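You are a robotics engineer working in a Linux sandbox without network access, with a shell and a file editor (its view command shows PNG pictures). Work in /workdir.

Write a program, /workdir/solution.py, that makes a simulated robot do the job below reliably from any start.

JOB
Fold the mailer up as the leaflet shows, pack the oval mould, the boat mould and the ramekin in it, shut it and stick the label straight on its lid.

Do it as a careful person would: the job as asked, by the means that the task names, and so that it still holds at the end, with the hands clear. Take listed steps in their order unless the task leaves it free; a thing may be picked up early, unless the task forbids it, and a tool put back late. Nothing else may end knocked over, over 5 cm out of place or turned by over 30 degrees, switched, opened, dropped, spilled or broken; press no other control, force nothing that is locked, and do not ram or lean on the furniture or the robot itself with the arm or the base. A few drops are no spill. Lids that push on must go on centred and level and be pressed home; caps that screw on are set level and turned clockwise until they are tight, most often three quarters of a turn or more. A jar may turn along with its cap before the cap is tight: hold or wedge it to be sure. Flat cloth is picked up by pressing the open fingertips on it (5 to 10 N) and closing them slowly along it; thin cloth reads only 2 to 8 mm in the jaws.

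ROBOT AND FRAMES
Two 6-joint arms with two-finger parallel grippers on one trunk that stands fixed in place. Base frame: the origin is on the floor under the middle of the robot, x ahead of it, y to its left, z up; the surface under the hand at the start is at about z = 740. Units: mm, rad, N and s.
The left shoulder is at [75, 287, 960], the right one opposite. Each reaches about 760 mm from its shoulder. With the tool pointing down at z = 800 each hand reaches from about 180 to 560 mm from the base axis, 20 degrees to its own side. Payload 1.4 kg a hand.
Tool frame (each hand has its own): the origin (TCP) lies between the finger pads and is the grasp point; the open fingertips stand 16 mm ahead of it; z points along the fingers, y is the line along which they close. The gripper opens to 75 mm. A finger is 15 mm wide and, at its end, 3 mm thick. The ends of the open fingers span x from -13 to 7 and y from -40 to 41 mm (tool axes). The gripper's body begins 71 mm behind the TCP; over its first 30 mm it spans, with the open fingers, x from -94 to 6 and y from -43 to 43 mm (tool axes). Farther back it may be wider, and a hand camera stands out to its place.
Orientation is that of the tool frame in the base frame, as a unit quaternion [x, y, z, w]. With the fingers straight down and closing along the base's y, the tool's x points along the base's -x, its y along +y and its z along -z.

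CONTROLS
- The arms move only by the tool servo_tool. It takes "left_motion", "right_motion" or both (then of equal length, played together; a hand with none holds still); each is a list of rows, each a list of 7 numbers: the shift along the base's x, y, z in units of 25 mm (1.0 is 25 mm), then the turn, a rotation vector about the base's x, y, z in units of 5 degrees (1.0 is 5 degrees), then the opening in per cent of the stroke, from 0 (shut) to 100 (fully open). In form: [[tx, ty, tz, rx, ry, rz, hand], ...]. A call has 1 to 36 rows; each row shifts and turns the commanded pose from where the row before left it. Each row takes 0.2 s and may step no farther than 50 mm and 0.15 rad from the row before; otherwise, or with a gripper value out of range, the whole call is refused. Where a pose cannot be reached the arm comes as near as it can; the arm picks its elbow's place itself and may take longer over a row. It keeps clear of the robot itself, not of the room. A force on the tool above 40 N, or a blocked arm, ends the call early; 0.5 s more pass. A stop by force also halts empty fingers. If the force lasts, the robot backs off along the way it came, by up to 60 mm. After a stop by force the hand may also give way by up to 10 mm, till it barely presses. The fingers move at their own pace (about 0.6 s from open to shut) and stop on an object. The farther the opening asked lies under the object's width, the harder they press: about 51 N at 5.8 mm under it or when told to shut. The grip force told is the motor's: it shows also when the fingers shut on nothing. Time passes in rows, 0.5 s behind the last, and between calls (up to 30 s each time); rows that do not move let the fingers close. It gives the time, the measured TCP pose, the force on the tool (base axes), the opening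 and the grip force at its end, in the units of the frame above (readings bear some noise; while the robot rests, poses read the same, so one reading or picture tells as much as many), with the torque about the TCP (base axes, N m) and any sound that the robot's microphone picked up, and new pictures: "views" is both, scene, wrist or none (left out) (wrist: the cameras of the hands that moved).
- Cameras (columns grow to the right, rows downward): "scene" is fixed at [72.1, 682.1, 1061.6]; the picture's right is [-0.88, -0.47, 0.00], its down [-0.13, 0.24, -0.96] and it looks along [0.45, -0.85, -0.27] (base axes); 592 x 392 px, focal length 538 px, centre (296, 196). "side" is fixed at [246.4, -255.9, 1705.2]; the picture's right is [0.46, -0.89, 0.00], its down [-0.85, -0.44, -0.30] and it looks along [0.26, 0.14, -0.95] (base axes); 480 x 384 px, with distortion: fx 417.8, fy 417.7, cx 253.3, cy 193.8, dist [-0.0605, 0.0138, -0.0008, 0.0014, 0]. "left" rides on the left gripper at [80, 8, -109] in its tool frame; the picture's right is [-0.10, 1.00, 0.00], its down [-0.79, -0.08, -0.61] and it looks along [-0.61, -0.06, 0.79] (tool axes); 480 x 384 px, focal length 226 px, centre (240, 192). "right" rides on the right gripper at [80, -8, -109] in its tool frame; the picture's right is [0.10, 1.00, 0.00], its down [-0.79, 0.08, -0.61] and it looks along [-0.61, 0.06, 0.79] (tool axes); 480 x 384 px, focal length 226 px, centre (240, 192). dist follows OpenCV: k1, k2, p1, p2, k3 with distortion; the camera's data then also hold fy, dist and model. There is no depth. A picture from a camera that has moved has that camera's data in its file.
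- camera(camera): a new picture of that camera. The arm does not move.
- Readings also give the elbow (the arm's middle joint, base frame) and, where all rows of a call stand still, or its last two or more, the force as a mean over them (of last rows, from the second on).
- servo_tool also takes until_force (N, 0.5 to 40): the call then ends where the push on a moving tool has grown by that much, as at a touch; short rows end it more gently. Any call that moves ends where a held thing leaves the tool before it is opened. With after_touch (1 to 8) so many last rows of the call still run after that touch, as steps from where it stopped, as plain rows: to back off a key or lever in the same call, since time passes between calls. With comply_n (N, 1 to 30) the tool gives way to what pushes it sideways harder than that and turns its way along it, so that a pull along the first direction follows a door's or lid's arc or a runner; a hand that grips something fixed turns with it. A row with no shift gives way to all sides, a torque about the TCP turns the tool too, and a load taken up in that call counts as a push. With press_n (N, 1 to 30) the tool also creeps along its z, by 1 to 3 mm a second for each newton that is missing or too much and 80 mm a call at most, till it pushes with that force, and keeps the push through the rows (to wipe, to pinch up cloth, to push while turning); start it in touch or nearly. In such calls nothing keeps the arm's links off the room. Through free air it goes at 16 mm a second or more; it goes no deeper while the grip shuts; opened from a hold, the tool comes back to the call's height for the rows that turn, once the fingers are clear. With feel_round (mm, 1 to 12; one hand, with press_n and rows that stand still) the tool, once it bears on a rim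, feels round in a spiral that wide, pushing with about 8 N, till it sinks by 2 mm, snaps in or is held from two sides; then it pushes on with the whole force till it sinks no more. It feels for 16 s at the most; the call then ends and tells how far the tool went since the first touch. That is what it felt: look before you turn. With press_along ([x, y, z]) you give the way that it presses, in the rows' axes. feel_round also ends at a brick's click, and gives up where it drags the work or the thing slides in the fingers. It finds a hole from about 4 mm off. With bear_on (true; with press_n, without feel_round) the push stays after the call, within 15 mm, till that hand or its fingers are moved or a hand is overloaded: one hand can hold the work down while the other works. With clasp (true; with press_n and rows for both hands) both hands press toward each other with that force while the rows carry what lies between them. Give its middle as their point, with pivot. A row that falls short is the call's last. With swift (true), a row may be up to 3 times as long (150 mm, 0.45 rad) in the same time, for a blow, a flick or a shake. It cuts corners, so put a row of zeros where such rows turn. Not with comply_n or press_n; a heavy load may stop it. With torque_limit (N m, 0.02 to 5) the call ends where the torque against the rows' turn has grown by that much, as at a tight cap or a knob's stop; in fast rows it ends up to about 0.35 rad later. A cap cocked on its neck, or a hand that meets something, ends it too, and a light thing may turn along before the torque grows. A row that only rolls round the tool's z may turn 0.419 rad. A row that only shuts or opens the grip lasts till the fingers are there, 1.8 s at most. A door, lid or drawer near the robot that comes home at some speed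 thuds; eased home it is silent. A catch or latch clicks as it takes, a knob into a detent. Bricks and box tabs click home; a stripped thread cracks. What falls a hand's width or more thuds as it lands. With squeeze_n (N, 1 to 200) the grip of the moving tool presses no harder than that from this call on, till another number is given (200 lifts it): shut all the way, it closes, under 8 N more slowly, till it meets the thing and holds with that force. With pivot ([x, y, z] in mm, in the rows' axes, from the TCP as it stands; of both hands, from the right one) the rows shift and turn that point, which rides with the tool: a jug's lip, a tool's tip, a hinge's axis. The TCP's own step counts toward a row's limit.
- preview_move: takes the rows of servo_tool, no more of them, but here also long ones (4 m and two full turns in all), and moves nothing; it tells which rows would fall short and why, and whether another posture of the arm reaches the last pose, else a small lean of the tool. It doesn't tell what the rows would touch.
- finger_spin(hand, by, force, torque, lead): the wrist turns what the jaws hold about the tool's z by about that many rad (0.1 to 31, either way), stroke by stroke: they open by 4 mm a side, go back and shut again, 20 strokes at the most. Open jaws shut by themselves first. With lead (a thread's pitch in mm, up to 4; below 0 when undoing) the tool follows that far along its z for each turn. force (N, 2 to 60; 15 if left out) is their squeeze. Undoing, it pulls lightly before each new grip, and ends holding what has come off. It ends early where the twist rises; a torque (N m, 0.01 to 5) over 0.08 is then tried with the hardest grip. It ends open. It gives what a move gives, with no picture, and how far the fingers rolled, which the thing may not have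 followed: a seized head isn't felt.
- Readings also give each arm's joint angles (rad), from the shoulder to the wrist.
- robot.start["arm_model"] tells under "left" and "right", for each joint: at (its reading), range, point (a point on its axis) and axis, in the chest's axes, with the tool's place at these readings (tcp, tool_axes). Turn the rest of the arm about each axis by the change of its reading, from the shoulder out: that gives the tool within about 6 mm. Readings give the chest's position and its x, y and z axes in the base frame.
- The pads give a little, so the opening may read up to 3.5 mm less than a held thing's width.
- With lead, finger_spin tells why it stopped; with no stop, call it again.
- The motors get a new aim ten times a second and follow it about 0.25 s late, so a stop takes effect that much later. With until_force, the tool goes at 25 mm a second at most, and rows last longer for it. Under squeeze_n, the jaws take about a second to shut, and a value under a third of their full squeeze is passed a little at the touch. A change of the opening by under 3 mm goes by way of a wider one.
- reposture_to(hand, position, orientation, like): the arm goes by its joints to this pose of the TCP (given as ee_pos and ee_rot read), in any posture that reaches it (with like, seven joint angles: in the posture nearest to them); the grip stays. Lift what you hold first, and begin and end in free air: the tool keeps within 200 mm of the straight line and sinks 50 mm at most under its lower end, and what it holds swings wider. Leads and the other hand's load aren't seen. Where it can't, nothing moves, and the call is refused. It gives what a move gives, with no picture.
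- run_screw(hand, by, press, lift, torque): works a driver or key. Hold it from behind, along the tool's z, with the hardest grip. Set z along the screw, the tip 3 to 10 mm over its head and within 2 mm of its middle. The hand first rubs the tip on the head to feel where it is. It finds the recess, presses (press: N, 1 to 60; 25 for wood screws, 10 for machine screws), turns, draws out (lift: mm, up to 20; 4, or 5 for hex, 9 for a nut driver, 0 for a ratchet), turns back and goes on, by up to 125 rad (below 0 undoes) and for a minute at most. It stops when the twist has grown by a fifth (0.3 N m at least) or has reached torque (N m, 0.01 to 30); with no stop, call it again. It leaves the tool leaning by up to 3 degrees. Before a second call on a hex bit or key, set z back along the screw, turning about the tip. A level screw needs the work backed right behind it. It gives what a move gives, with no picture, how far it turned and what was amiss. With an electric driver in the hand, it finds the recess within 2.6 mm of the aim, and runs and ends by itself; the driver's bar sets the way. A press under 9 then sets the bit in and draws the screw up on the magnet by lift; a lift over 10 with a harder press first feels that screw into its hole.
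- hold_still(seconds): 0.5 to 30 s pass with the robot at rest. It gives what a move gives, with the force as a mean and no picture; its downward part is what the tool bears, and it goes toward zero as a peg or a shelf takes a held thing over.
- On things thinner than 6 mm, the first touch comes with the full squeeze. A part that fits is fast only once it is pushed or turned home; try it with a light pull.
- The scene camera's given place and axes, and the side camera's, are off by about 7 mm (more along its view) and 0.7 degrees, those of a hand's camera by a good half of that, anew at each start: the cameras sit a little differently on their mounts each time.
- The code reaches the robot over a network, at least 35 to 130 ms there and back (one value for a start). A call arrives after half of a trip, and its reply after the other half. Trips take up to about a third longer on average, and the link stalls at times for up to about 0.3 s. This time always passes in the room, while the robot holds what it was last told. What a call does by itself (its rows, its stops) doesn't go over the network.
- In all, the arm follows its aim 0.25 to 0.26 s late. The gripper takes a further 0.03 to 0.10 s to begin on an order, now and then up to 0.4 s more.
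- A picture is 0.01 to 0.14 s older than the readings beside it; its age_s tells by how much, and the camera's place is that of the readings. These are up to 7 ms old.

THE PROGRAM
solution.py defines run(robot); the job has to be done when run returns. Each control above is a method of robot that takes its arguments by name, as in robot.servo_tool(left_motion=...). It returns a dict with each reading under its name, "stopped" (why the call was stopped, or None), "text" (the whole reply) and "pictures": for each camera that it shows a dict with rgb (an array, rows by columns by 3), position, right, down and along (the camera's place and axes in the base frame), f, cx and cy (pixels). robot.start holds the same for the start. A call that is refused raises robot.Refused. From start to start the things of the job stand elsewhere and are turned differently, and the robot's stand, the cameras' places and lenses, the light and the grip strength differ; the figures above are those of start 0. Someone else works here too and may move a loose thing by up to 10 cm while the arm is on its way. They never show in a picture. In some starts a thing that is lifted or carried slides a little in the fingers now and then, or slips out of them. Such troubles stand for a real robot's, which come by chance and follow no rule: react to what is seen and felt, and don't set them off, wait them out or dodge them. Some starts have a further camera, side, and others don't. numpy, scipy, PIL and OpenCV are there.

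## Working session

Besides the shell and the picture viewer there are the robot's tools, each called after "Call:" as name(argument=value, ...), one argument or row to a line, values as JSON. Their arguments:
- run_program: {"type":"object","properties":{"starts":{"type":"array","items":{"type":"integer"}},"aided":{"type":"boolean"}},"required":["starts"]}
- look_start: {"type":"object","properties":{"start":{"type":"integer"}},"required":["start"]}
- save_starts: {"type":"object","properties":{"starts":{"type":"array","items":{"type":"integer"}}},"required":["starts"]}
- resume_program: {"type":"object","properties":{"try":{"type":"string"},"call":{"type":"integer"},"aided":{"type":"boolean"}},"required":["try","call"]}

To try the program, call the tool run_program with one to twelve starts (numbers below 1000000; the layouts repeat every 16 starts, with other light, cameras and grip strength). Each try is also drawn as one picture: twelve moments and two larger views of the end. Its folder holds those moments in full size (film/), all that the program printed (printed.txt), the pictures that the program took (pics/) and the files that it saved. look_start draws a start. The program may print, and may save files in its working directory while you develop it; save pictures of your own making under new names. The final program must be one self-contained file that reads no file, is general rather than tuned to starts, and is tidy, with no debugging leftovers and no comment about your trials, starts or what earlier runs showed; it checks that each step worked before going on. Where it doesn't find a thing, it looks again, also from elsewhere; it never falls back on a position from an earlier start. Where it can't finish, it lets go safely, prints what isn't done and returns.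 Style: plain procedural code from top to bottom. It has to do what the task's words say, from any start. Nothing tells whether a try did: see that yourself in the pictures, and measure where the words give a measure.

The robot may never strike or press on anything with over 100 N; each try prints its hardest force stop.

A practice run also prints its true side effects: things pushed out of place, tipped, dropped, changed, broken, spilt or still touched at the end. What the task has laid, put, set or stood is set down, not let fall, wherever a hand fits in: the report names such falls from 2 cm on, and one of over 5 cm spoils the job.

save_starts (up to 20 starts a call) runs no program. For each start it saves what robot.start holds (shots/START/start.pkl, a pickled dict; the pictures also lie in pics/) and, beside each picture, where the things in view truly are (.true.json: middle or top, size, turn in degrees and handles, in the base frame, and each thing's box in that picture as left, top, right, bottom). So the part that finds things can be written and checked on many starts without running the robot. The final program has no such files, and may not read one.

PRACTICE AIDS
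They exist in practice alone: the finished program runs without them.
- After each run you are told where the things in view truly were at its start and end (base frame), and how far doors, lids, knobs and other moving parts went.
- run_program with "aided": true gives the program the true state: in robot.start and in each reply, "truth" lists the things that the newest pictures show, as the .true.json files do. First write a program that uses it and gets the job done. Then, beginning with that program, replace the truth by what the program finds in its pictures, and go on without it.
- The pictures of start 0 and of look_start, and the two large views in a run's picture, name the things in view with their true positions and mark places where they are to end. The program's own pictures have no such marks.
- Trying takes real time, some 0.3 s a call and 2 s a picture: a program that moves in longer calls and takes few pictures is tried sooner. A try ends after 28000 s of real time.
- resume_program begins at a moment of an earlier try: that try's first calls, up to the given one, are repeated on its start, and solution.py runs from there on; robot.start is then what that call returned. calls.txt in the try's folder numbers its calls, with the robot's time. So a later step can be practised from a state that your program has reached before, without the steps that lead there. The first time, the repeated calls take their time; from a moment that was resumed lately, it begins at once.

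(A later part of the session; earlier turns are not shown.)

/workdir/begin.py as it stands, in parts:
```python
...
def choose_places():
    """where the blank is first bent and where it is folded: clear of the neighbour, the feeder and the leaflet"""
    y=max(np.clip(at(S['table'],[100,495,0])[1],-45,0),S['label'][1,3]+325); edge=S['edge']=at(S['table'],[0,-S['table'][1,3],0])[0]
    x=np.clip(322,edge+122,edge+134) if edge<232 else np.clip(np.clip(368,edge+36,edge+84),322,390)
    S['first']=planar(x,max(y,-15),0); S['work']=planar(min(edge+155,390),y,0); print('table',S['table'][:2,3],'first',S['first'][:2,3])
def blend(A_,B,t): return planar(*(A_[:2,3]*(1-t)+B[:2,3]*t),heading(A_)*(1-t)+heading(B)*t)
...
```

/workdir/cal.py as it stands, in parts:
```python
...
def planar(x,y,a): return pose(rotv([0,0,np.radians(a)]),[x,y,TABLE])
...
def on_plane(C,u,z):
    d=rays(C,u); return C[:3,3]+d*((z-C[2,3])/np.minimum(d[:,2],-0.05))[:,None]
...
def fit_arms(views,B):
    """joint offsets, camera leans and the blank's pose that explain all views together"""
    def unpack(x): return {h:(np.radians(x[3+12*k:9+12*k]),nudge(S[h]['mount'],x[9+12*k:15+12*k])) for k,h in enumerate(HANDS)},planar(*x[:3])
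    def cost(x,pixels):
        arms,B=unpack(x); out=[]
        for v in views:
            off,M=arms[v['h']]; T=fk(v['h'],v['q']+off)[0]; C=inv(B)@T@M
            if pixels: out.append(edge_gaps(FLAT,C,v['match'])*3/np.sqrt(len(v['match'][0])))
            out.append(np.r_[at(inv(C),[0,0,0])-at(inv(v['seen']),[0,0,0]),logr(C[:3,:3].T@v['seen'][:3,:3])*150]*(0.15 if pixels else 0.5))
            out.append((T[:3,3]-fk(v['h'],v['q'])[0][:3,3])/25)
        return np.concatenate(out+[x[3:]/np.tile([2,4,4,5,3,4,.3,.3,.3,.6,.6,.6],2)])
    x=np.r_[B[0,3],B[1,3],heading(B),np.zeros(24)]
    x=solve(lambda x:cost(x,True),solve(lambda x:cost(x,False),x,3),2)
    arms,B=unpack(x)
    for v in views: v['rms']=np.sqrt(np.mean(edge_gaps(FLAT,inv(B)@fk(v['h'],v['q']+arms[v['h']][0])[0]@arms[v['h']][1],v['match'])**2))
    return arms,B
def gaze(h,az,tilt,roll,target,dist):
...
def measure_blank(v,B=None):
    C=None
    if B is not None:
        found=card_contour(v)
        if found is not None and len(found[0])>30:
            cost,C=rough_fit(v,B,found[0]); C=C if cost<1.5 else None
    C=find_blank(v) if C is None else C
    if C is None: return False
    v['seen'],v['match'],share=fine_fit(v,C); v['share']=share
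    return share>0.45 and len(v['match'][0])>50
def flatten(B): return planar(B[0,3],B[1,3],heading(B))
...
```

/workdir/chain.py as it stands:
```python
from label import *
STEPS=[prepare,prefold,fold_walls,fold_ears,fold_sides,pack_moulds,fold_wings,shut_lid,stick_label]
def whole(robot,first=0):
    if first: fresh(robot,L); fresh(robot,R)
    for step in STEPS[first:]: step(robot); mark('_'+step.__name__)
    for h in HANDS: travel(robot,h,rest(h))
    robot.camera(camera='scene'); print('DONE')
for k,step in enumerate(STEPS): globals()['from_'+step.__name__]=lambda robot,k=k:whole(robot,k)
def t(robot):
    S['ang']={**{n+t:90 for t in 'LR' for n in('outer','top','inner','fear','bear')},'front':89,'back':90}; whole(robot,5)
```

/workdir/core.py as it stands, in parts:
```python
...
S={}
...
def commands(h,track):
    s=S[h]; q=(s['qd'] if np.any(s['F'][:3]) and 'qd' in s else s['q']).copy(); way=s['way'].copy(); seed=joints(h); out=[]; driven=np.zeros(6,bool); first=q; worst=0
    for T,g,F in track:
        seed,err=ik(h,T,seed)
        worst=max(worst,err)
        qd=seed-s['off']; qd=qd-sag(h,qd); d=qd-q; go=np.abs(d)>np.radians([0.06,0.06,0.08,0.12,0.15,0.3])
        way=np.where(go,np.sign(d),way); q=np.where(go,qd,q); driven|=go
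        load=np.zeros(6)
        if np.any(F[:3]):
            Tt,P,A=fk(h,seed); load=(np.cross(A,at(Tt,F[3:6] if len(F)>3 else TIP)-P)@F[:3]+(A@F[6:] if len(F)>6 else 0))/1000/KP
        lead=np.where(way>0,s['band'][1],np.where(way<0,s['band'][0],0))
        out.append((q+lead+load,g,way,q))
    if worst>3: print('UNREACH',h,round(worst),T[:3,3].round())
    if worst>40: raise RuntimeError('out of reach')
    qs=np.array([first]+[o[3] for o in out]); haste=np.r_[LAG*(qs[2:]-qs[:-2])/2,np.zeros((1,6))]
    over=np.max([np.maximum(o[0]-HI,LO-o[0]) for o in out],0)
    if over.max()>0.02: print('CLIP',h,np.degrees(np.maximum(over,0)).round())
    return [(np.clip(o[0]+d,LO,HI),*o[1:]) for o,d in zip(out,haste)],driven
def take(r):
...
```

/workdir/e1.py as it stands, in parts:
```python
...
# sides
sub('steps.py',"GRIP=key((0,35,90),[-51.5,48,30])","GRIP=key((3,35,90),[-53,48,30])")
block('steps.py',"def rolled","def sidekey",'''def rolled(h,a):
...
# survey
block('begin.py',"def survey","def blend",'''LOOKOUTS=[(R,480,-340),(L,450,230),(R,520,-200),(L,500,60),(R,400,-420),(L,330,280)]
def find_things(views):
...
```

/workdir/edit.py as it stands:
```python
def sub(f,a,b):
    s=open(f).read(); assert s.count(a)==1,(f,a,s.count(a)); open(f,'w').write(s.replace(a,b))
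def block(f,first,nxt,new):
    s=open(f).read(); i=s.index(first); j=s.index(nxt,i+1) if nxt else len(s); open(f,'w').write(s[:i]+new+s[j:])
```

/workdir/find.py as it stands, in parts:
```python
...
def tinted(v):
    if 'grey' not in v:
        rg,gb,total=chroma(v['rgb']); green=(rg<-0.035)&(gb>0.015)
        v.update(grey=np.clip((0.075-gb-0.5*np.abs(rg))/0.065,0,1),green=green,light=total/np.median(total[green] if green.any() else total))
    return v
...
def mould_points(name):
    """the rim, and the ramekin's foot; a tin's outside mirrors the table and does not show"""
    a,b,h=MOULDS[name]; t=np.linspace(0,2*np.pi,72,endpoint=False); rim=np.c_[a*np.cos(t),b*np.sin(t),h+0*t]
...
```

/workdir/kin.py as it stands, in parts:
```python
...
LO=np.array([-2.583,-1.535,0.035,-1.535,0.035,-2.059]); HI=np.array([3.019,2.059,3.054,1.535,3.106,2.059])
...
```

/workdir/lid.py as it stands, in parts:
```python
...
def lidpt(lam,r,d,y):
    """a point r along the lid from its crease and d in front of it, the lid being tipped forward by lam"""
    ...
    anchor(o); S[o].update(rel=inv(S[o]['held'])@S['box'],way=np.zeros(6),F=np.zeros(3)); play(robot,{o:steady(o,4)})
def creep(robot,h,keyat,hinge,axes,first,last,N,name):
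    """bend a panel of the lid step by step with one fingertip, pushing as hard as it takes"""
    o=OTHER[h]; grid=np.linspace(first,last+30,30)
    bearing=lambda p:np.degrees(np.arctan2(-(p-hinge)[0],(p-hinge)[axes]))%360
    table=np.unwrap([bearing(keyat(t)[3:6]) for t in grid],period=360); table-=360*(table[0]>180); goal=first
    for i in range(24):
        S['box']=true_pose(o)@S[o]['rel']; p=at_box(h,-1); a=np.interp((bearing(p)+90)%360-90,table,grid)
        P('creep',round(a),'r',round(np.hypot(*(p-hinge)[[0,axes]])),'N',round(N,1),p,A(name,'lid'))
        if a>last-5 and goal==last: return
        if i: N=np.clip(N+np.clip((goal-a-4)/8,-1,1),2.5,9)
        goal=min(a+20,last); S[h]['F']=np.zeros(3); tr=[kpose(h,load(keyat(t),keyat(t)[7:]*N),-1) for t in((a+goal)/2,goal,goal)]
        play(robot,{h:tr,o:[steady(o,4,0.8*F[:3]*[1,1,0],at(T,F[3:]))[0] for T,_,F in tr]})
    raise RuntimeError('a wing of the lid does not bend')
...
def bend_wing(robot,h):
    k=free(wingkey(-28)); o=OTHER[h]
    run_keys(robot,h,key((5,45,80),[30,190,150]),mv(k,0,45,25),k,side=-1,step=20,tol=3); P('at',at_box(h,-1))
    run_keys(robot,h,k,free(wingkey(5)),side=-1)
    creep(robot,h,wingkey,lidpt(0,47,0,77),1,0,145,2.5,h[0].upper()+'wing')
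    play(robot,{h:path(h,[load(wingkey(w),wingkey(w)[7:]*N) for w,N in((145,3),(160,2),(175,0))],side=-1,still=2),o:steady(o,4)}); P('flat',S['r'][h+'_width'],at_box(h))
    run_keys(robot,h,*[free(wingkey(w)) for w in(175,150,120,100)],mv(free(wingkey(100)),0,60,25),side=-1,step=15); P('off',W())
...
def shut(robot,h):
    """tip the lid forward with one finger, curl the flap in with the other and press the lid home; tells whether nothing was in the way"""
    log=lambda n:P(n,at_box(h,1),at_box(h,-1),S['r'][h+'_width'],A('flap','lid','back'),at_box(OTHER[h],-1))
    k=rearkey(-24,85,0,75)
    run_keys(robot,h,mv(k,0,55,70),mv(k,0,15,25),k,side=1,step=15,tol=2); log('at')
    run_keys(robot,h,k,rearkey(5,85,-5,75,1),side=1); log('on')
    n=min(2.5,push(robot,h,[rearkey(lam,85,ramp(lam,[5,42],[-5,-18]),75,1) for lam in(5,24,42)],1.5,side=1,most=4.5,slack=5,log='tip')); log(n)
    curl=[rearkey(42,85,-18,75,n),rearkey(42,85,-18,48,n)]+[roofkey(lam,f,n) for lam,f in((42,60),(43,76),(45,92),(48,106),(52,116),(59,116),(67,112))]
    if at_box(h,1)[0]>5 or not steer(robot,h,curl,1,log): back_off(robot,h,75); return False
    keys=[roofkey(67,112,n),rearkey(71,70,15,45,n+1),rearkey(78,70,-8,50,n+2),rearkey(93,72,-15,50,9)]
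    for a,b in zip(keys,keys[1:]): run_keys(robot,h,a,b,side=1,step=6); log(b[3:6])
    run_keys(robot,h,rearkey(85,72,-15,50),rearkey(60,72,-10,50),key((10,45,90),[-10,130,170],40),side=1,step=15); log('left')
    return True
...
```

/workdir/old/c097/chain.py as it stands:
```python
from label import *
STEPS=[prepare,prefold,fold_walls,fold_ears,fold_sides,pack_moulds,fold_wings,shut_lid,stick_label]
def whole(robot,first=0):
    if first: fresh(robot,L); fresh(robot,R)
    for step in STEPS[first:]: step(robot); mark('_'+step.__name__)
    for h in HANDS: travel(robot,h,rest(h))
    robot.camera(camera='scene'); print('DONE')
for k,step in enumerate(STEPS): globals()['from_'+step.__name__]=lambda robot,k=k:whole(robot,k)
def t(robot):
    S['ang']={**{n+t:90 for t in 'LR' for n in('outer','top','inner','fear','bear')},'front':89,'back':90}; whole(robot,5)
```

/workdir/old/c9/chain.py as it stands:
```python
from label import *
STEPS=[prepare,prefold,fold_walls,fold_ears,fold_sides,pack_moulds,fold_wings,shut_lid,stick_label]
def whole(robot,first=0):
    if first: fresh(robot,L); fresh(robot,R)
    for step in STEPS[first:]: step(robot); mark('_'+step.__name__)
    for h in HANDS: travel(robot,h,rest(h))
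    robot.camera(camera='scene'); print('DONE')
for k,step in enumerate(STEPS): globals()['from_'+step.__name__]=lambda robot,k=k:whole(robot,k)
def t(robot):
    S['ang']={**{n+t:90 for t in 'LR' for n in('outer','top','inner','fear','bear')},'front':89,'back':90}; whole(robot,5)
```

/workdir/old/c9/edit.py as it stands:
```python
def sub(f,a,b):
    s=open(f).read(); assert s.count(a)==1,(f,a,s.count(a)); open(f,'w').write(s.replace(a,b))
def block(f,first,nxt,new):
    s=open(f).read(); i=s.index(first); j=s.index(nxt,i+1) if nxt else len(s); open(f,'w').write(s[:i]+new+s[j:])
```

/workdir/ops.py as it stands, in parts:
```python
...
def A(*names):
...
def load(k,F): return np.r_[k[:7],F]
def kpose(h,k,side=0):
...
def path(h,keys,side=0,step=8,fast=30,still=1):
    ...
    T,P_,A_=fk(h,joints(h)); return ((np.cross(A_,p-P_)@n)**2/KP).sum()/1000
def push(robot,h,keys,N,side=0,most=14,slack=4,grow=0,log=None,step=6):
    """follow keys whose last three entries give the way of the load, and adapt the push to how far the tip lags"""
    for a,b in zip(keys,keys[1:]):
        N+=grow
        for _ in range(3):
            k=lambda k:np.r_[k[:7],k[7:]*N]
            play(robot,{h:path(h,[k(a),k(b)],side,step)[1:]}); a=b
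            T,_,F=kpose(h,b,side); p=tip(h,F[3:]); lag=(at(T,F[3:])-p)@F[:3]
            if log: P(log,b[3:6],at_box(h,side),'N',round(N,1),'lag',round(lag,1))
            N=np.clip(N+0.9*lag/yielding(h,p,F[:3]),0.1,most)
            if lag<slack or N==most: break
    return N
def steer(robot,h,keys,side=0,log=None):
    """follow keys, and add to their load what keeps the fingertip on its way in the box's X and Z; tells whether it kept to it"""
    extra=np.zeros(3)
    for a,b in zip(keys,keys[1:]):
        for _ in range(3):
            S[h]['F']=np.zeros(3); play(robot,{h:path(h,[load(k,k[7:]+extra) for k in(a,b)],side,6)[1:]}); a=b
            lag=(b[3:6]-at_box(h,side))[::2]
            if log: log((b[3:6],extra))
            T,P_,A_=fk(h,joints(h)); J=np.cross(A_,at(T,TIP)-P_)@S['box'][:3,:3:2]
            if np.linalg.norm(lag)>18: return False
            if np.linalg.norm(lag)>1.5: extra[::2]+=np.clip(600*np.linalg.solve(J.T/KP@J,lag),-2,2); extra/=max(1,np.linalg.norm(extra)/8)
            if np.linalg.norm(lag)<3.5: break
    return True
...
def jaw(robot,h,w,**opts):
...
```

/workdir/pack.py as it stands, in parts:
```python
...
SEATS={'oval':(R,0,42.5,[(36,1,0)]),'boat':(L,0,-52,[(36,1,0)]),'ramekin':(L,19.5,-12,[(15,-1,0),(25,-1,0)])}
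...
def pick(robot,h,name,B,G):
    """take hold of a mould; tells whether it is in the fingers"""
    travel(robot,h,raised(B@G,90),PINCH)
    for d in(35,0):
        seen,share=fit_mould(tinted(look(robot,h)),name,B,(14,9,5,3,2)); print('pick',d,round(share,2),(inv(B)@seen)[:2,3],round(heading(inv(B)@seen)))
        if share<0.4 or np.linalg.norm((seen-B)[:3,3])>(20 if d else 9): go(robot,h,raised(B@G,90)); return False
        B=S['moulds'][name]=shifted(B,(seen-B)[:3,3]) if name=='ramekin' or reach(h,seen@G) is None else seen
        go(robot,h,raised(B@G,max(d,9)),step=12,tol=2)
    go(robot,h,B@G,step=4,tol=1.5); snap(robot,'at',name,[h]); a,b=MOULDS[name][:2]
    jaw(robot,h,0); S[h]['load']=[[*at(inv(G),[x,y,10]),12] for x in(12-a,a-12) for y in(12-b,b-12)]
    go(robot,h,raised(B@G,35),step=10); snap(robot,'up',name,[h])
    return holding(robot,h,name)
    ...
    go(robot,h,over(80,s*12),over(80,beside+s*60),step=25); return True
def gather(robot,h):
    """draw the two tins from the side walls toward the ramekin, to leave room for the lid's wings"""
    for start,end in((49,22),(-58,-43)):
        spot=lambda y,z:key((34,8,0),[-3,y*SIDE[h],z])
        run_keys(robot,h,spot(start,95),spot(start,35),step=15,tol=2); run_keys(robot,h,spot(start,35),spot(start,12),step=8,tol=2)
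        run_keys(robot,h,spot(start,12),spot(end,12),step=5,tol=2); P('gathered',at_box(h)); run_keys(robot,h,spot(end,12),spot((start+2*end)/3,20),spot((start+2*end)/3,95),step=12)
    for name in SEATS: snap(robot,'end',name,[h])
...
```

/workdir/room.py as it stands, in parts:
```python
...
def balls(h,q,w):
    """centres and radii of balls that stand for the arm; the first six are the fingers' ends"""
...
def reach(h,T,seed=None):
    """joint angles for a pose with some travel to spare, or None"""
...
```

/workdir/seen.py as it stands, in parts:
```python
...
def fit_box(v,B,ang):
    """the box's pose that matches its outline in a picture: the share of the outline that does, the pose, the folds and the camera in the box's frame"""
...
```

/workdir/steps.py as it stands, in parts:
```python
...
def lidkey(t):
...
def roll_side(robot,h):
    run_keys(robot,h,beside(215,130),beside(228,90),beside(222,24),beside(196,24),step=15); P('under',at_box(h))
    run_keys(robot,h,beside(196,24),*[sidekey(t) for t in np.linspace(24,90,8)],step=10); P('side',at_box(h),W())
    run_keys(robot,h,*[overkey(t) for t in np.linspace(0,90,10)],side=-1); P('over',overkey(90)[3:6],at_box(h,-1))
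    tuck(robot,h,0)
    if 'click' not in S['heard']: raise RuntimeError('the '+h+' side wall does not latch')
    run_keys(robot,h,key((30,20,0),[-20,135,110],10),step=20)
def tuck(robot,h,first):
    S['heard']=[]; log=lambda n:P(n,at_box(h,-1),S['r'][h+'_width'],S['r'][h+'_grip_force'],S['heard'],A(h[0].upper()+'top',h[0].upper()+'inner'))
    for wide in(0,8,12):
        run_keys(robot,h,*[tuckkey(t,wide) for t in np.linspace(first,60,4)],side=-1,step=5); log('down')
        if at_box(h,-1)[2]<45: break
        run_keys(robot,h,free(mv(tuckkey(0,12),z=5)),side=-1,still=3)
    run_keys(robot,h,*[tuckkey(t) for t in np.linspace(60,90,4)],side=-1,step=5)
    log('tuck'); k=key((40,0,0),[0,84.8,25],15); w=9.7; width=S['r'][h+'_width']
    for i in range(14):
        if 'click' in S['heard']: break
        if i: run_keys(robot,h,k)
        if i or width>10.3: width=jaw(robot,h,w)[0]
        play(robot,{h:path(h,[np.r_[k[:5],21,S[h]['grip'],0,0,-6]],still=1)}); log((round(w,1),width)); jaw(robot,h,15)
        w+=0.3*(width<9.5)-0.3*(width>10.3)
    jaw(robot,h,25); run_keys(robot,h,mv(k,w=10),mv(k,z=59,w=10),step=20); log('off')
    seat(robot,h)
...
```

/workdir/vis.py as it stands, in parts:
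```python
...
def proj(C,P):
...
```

```bash
cd /workdir && python3 - <<'EOF'
from edit import sub,block
sub('begin.py',"S['work']=planar(min(edge+155,390),y,0)","S['work']=planar(min(edge+155,max(edge+142,362),390),y,0)")
# dev-only markers
sub('core.py',"""    over=np.max([np.maximum(o[0]-HI,LO-o[0]) for o in out],0)
    if over.max()>0.02: print('CLIP',h,np.degrees(np.maximum(over,0)).round())
""","""    over=np.max([np.maximum(o[0]-HI,LO-o[0]) for o in out],0) #dev
    if over.max()>0.02: print('CLIP',h,np.degrees(np.maximum(over,0)).round()) #dev
""")
sub('cal.py',"; v['share']=share\n","\n    v['share']=share #dev\n")
sub('cal.py',"v['match'])**2))\n","v['match'])**2)) #dev\n")
sub('lid.py',"steer(robot,h,curl,1,log)","steer(robot,h,curl,1,log=log)")
sub('lid.py',"def creep(robot,h,keyat,hinge,axes,first,last,N,name):","def creep(robot,h,keyat,hinge,first,last,N):")
sub('lid.py',"(p-hinge)[axes]","(p-hinge)[1]")
sub('lid.py',"np.hypot(*(p-hinge)[[0,axes]])),'N',round(N,1),p,A(name,'lid'))","np.hypot(*(p-hinge)[:2])),'N',round(N,1),p,A(h[0].upper()+'wing','lid'))")
sub('lid.py',"lidpt(0,47,0,77),1,0,145,2.5,h[0].upper()+'wing')","lidpt(0,47,0,77),0,145,2.5)")
sub('ops.py',"def push(robot,h,keys,N,side=0,most=14,slack=4,grow=0,log=None,step=6):","def push(robot,h,keys,N,side,most,slack=4,log=None):")
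sub('ops.py',"        N+=grow\n","")
sub('ops.py',"side,step)[1:]}); a=b\n            T,_,F","side,6)[1:]}); a=b\n            T,_,F")
sub('steps.py',"def tuck(robot,h,first):","def tuck(robot,h):")
sub('steps.py',"np.linspace(first,60,4)","np.linspace(0,60,4)")
sub('steps.py',"tuck(robot,h,0)","tuck(robot,h)")
sub('pack.py',"jaw(robot,h,0); S[h]['load']=","jaw(robot,h,0); S[h]['taken']=B@G; S[h]['load']=")
EOF
grep -n "locate(robot" *.py | grep -v "^old" | cut -c1-60; ls runs/103_start40 | tr '\n' ' '; W=170 ./rd.sh 103_start40 _fold_sides 75
```

```text
e1.py:37:        locate(robot,h); run_keys(robot,h,key((15,4
e1.py:89:sub('steps.py',"def locate(robot,h,**folded):","def
e1.py:91:sub('steps.py',"ungrip_lid(robot,L); locate(robot,R
e2.py:140:sub('lid.py',"""        locate(robot,h); run_keys(
lid.py:102:    locate(robot,R); grip_top(robot,R); fold_wing
lid.py:103:    ungrip_top(robot,R); run_keys(robot,R,OUT); l
pack.py:107:            del S['moulds'][name]; locate(robot,
pack.py:110:    S['work']=shifted(S['work'],[22,10,0]); carr
pack.py:112:        if name=='boat': locate(robot,L)
steps.py:137:def locate(robot,h,most=35,**folded):
steps.py:169:    ungrip_lid(robot,L); locate(robot,R,15); gr
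calls.txt film.png held.pkl held.png obs133.pkl obs157.pkl obs186.pkl obs212.pkl obs240.pkl obs266.pkl obs279.pkl obs289.pkl obs302.pkl obs308.pkl obs316.pkl obs326.pkl obs336.pkl obs346.pkl obs353.pkl obs362.pkl obs371.pkl obs381.pkl obs404.pkl obs411.pkl obs420.pkl obs430.pkl obs461.pkl obs501.pkl obs515.pkl obs520.pkl obs541.pkl obs557.pkl obs576.pkl obs588.pkl obs610.pkl obs617.pkl obs642.pkl obs650.pkl out.txt printed.txt solution.py stuck.pkl stuck.png 454 MARK _fold_sides
461 obs right 0.7 moved [-1.8  0.1] 0.2 err [-3.  -4.1] -1.1  outerL~79 topL~79
465 spy 0.9710755861953458
465 seen [ 278.8 -425.4] ease -15.426536476275487
465 park [ 286. -356.] 29.999999999999996
468 pick 35 0.8 [ 2.1 -0.8] 0
474 pick 0 0.77 [-0.4  0.1] 0
476 oval at [-122.  -398.9    9. ] yaw 23 tilt 0 [740.0, 759.0] 27.5
478 oval up [-119.9 -395.    47. ] yaw 29 tilt 3 [775.0, 798.0] 3.3
483 oval parked [-114.7 -326.     9. ] yaw 35 tilt 0 [740.0, 759.0] 28.0
486 spy 0.9612777574329966
486 seen [ 285.4 -352.6] ease 12.418950527630093
489 pick 35 0.95 [ 0.3 -0.6] -1
492 pick 0 0.96 [ 1.5 -0. ] 0
494 oval at [-114.7 -326.     9. ] yaw 35 tilt 0 [740.0, 759.0] 27.9
496 oval up [-113.8 -329.1   48. ] yaw 37 tilt 4 [776.0, 800.0] 3.3
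501 obs left 0.69 moved [2.2 5.2] 0.6 err [-0.8  1.1] -0.4  outerR~79 topR~79
503 oval over [-3.5 29.1 90. ] yaw 3 tilt 8 [817.0, 843.0] 3.3
508 oval down [-3.3 41.1 16. ] yaw 3 tilt 8 [743.0, 770.0] 3.3
510 oval off [-3.1 51.1 12. ] yaw 7 tilt 0 [743.0, 762.0] 16.2
515 obs right 0.73 moved [-0.1  0. ] -0.1 err [-3.2 -4.1] -1.2  back~81 outerL~79 topL~79 bearR~81
516 MARK oval
520 obs left 0.71 moved [1.9 4.8] 0.7 err [-1.1  0.7] -0.5  outerR~79 topR~79
524 spy 0.8121783969985047
524 seen [509.8 167.7] ease 13.131406980066869
527 pick 35 0.58 [-6.1  0.8] -1
530 pick 0 0.64 [-0.8  0.2] -3
534 boat at [118.4 193.    8. ] yaw 37 tilt 0 [740.0, 757.0] 28.1
536 boat up [116.4 193.   46. ] yaw 25 tilt 2 [777.0, 796.0] 2.0
541 obs right 0.72 moved [-1.5 -4.3] -0.6 err [-2.6 -3.6] -1.0  back~81 outerL~79 topL~79
543 boat over [  6.3 -40.1  87. ] yaw -7 tilt 8 [816.0, 838.0] 2.0
550 boat down [  6.1 -52.1  15. ] yaw -7 tilt 8 [744.0, 765.0] 2.0
552 boat off [  8.  -60.1  11. ] yaw -1 tilt 0 [743.0, 760.0] 15.9
557 obs left 0.66 moved [-0.2  0.3] -0.0 err [-1.4  1.1] -0.5  bearL~81 outerR~80 topR~78
558 MARK boat
561 spy 0.7699366051574493
561 seen [431.3 218.9] ease 13.956859709870802
564 pick 35 0.82 [-1.3 -0.9] -4
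567 pick 0 0.82 [0.6 0. ] 1
569 ramekin at [ 39.3 245.4  11. ] yaw 11 tilt 0 [740.0, 762.0] 28.7
571 ramekin up [ 37.2 240.4  46. ] yaw 12 tilt 2 [773.0, 798.0] 3.4
576 obs right 0.7 moved [-2.  -4.4] -0.5 err [-3.4 -3.3] -1.0  back~81 outerL~79 topL~79
578 ramekin over [16.   2.7 86. ] yaw -81 tilt 3 [814.0, 839.0] 3.4
581 ramekin down [16.9 -8.3 15. ] yaw -81 tilt 2 [742.0, 767.0] 3.4
583 ramekin off [15.9 -7.3 14. ] yaw -81 tilt 0 [743.0, 765.0] 11.2
588 obs left 0.66 moved [0.3 0.2] 0.0 err [-1.   1.2] -0.5  bearL~81 outerR~80 topR~79
589 MARK ramekin
594 gathered [-3.4 23.1 12.2] 
604 gathered [ -3.1 -44.9  12.2] 
605 oval end [-3.2 46.1 12. ] yaw 9 tilt 0 [743.0, 762.0] 0.1
605 boat end [  1.2 -48.   11. ] yaw -19 tilt 0 [743.0, 760.0] 0.1
605 ramekin end [15.9 -7.3 14. ] yaw -81 tilt 0 [743.0, 765.0] 0.1
606 MARK _pack_moulds
610 obs right 0.69 moved [-2.3 -4.7] -0.6 err [-3.4 -3.5] -1.1  outerL~80 topL~79
613 top [ 51.8  44.2 144.1] 2.5 front~85.9 back=85.8 lid=5.1 lid=5
617 obs left 0.67 moved [-1.4  3.7] -0.3 err [-1.8  2.2] -0.4  outerR~80 topR~78
621 at [ 76.6 108.2 106.4] 
630 flat 5.2 [ 53.2  46.4 108.4] Lwing=172 back=88 flap=-0
631 off front~85.9 back=88.1 lid=2.7 Lwing=92 lid=3
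635 obs left 0.65 moved [-0.1 -0.2] 0.9 err [-1.4  2.2] -0.2  wingL=97 outerR~80 topR~79
636 MARK wingL
642 obs left 0.62 moved [-3.7 -2. ] -1.5 err [-2.1  2.2] -0.7  outerR~80 topR~79
646 top [ 55.9  41.6 144.8] 2.5 front~85.9 back=88.1 lid=3.6 
650 obs right 0.68 moved [ 3.7 -5.1] 0.1 err [-3.5 -2. ] -0.6  outerL~78 topL~80
653 at [ 78.4 109.1 106.8] 
662 flat 6.0 [ 52.1  45.8 109.9] Rwing=172
663 off front~85.9 back~88.9 lid=2.0 Rwing=92
667 obs right 0.65 moved [ 1.2 -0.3] -0.3 err [-2.9 -3.2] -0.3  wingR=97 outerL~77 topL~80
668 MARK wingR
669 MARK _fold_wings
673 obs left 0.64 moved [-0.1  4.9] 0.2 err [-3.   0.8] -1.1  outerR~79 topR~79
680 felt [ 2.  79.2 58.6] back=90 lid=1
681 strip [ 3.4 82.7 60.1] 
682 strip [-1.3 85.4 53. ] [1.3, 2.5, 25.4] Linner=85 Ltop=94
686 obs right 0.63 moved [ 0.8 -2.2] 0.8 err [-2.4 -1.9] -0.3  outerL~79
```

```bash
cd /workdir && (OPENBLAS_NUM_THREADS=1 python3 dry.py 0 3 > d1.txt 2>&1 & OPENBLAS_NUM_THREADS=1 python3 dry.py 6 8 15 > d2.txt 2>&1; wait); cat d1.txt d2.txt
```

```text
== 0 264 0 30 park:l table -2; sweep_ear:arms -10; roll_side:arms -4; tuck:arms -2; stow:r table 2; stow:l table 1; take_label:r feeder -2
== 3 238 -45 29 park:l table -2; fold_back:r leaflet -2; sweep_ear:arms -10; roll_side:arms -4; tuck:arms -2; stow:r table 2; stow:l table 1; take_label:r feeder -2
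== 6 237 -44 35 park:l table -2; fold_back:r leaflet -3; sweep_ear:arms -10; roll_side:arms -4; tuck:arms -2; park:r table -2; stow:r table 2; stow:l table 1; take_label:r feeder -2
== 8 200 -39 28 park:l table -2; fold_back:r leaflet -13; sweep_ear:r feeder 4; sweep_ear:arms -10; roll_side:arms -4; tuck:arms -2; raise_side:r feeder 3; roll_side:r feeder 1; park:r table -2; stow:r table 2; stow:l table 1; take_label:r feeder -2
== 15 198 39 27 park:l table -2; fold_back:r leaflet -11; sweep_ear:arms -10; roll_side:arms -4; tuck:arms -2; raise_side:r feeder 3; roll_side:r feeder -2; stow:r table 2; stow:l table 1; take_label:r feeder -2
```

```bash
cd /workdir && grep -h "NEAR.*leaflet" runs/103_*/out.txt | head; cat > t28.py <<'EOF'
import pickle,sys
from chain import *
for s in (8,15,3):
    S.clear(); S.update(pickle.load(open(f'/workdir/pics/S{s}.pkl','rb'))); S['ang']={}; S['wanted']=None
    choose_places(); S['box']=S['work']
    k=lidkey(20); out=np.r_[0,0,0,0,40,14,0,0,0,0]
    for n,kk in (('a',key((20,42,0),[170,165,130])),('2out',k+out*2),('out',k+out),('k',k),('30',lidkey(30)),('40',lidkey(40)),('50',lidkey(50)),('80',lidkey(80)),('80o',lidkey(80)+out*2)):
        T=kpose(R,kk)[0]; q=reach(R,T); q=ik(R,T,q)[0]; c,r=balls(R,q,0); p=at(inv(S['table']),c); g=np.maximum((398+0.45*p[:,2]-p[:,0])*0.9,p[:,1]-634)-r
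        print(s,n,round(g.min()),g.argmin(),p[g.argmin()].round())
EOF
python3 t28.py; python3 -c "
import json
for s in (8,15,3,0):
    t=json.load(open(f'/workdir/shots/{s}/pics/000_scene.true.json')) if __import__('os').path.exists(f'/workdir/shots/{s}/pics/000_scene.true.json') else None
    print(s,[ {k:a[k] for k in a if k in('name','centre','size','yaw','tilt')} for a in (t if isinstance(t,list) else t.get('things',[])) if 'leaf' in a['name']] if t else None)
"; ls shots/8 shots/8/pics
```

```text
204 NEAR right {'leaflet': -4}
205 NEAR right {'leaflet': -7}
141 NEAR right {'leaflet': 2}
142 NEAR right {'leaflet': -1}
141 NEAR right {'leaflet': -4}
142 NEAR right {'leaflet': -7}
161 NEAR right {'leaflet': -5}
162 NEAR right {'leaflet': -9}
187 NEAR right {'leaflet': -2}
188 NEAR right {'leaflet': -6}
table [ 199.9 -533.4] first [324.3 -15. ]
8 a 80 11 [380. 257. 192.]
8 2out -4 11 [433. 289. 103.]
8 out -9 11 [433. 329.  89.]
8 k -15 11 [432. 369.  75.]
8 30 5 11 [425. 369. 105.]
8 40 23 11 [416. 372. 133.]
8 50 46 11 [402. 374. 157.]
8 80 133 15 [327. 361. 205.]
8 80o 144 15 [327. 281. 233.]
table [ 197.9 -481.5] first [322.   39.4]
15 a 85 11 [375. 275. 192.]
15 2out 0 11 [429. 306. 103.]
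15 out -6 11 [429. 346.  89.]
15 k -13 11 [430. 386.  75.]
15 30 7 11 [422. 386. 105.]
15 40 25 11 [414. 389. 133.]
15 50 48 11 [399. 392. 157.]
15 80 135 11 [326. 407. 207.]
15 80o 147 11 [325. 327. 235.]
table [ 237.8 -587.4] first [326.9 -15. ]
3 a 91 11 [368. 306. 192.]
3 2out 7 11 [421. 339. 103.]
3 out 2 11 [421. 379.  89.]
3 k -4 11 [420. 419.  75.]
3 30 16 11 [412. 419. 105.]
3 40 34 11 [404. 421. 133.]
3 50 58 11 [389. 424. 157.]
3 80 144 15 [315. 410. 205.]
3 80o 155 15 [315. 330. 233.]
8 []
15 []
3 []
0 []
shots/8:
pics
start.pkl

shots/8/pics:
000_left.json
000_left.png
000_left.true.json
000_right.json
000_right.png
000_right.true.json
000_scene.json
000_scene.png
000_scene.true.json
000_side.json
000_side.png
000_side.true.json
```

```bash
cd /workdir && cat > t29.py <<'EOF'
import pickle,sys,glob,re
from chain import *
ims=[]
for run in sys.argv[1:]:
    txt=open(f'runs/{run}/out.txt').read()
    for name in SEATS:
        m=re.search(r'(\d+) obs [^\n]*\n\d+ MARK '+name+'\n',txt)
        o=pickle.load(open(f'runs/{run}/obs{int(m[1]):03d}.pkl','rb')); ims.append(o['v']['rgb'][:300,60:420])
rows=[np.hstack(ims[i:i+3]) for i in range(0,len(ims),3)]
cv2.imwrite('pics/o.png',np.vstack(rows)[...,::-1])
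EOF
python3 t29.py 103_start40 103_start32 103_start37
```

```text
(no output)
```

View /workdir/pics/o.png

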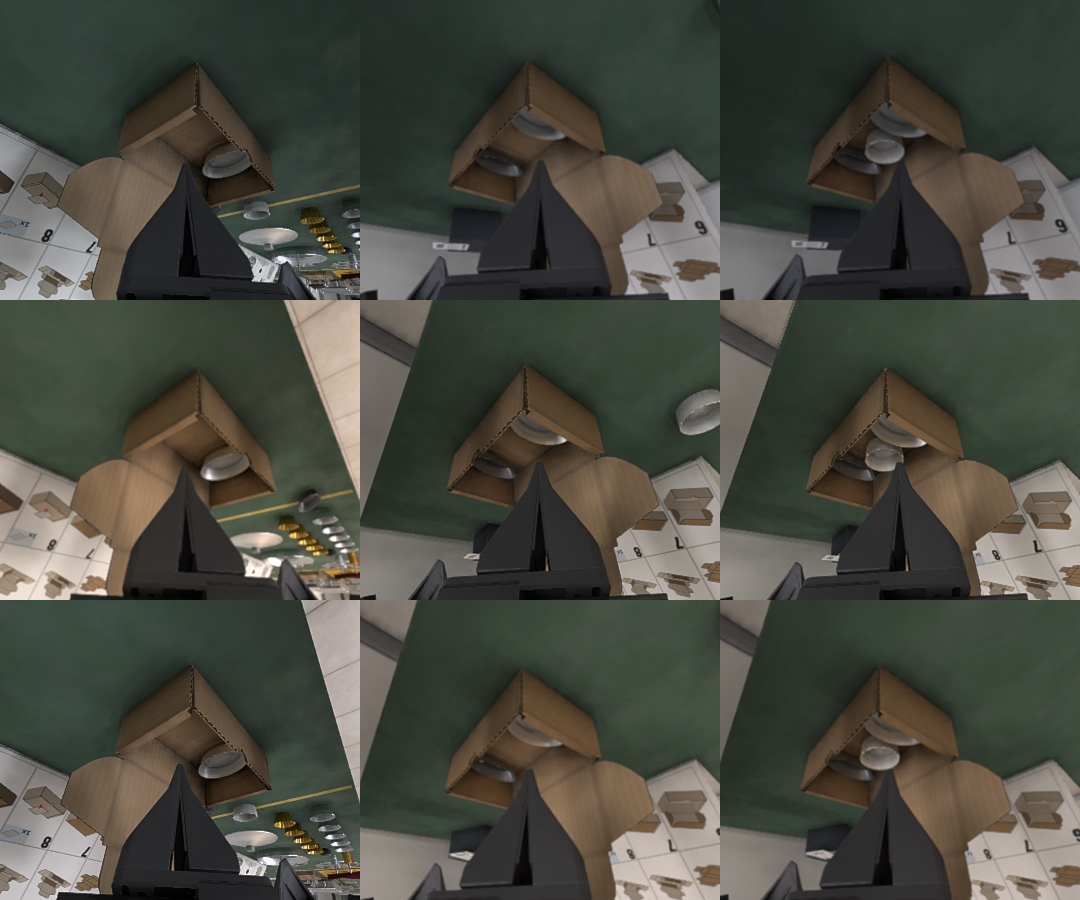

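```bash
cd /workdir && python3 - <<'EOF'
from edit import sub,block
sub('pack.py',"def gather(robot,h):",'''def packed(name):
    """how much of a mould's seat in the box looks grey in the latest view of the box"""
    v=tinted(S['view']); C=inv(S['box'])@v['C']; rim=mould_points(name)[:72]
    P=np.concatenate([rim*[k,k,1] for k in(0.3,0.6,0.9)])+[*SEATS[name][1:3],THICK]; u=proj(C,P); k=np.clip(np.int32(u),0,[479,383])
    shown=(np.abs(on_plane(C,u,61)[:,:2])<[48,78]).all(1)&(v['mask'][k[:,1],k[:,0]]==0)
    return v['grey'][k[shown,1],k[shown,0]].sum()/max(shown.sum(),20)
def gather(robot,h):''')
EOF
cat > t29.py <<'EOF'
import pickle,sys,glob,re
from chain import *
for run in sorted(glob.glob('runs/103_*')):
    txt=open(f'{run}/out.txt').read(); row=[]
    if 'MARK ramekin' not in txt: continue
    for pat,names in (('(\\d+) obs [^\n]*\n\\d+ MARK oval\n',['oval']),('(\\d+) obs [^\n]*\n\\d+ MARK boat\n',['boat','ramekin']),('(\\d+) obs [^\n]*\n\\d+ MARK ramekin\n',['ramekin']),('MARK _fold_sides\n(?:[^\n]*\n)*?(\\d+) obs',['oval']),('MARK oval\n(?:[^\n]*\n)*?(\\d+) obs',['boat'])):
        m=re.search(pat,txt); o=pickle.load(open(f'{run}/obs{int(m[1]):03d}.pkl','rb')); S['view']=o['v']; S['box']=fit_box(o['v'],o['B0'],o['a0'])[1]
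        row+=[f'{n[0]}={packed(n):.2f}' for n in names]
    print(run,*row)
EOF
python3 t29.py
```

```text
runs/103_start32 o=0.65 b=0.45 r=0.00 r=0.65 o=0.00 b=0.00
runs/103_start33 o=0.63 b=0.75 r=0.00 r=0.80 o=0.00 b=0.00
runs/103_start35 o=0.51 b=0.51 r=0.00 r=0.78 o=0.00 b=0.00
runs/103_start36 o=0.56 b=0.60 r=0.00 r=0.75 o=0.00 b=0.00
runs/103_start37 o=0.60 b=0.52 r=0.00 r=0.82 o=0.00 b=0.00
runs/103_start38 o=0.59 b=0.57 r=0.00 r=0.80 o=0.00 b=0.00
runs/103_start39 o=0.63 b=0.71 r=0.00 r=0.85 o=0.00 b=0.00
runs/103_start40 o=0.69 b=0.69 r=0.02 r=0.88 o=0.00 b=0.00
runs/103_start41 o=0.66 b=0.76 r=0.00 r=0.94 o=0.00 b=0.00
runs/103_start42 o=0.61 b=0.54 r=0.00 r=0.68 o=0.00 b=0.00
runs/103_start43 o=0.59 b=0.48 r=0.00 r=0.64 o=0.00 b=0.00
```

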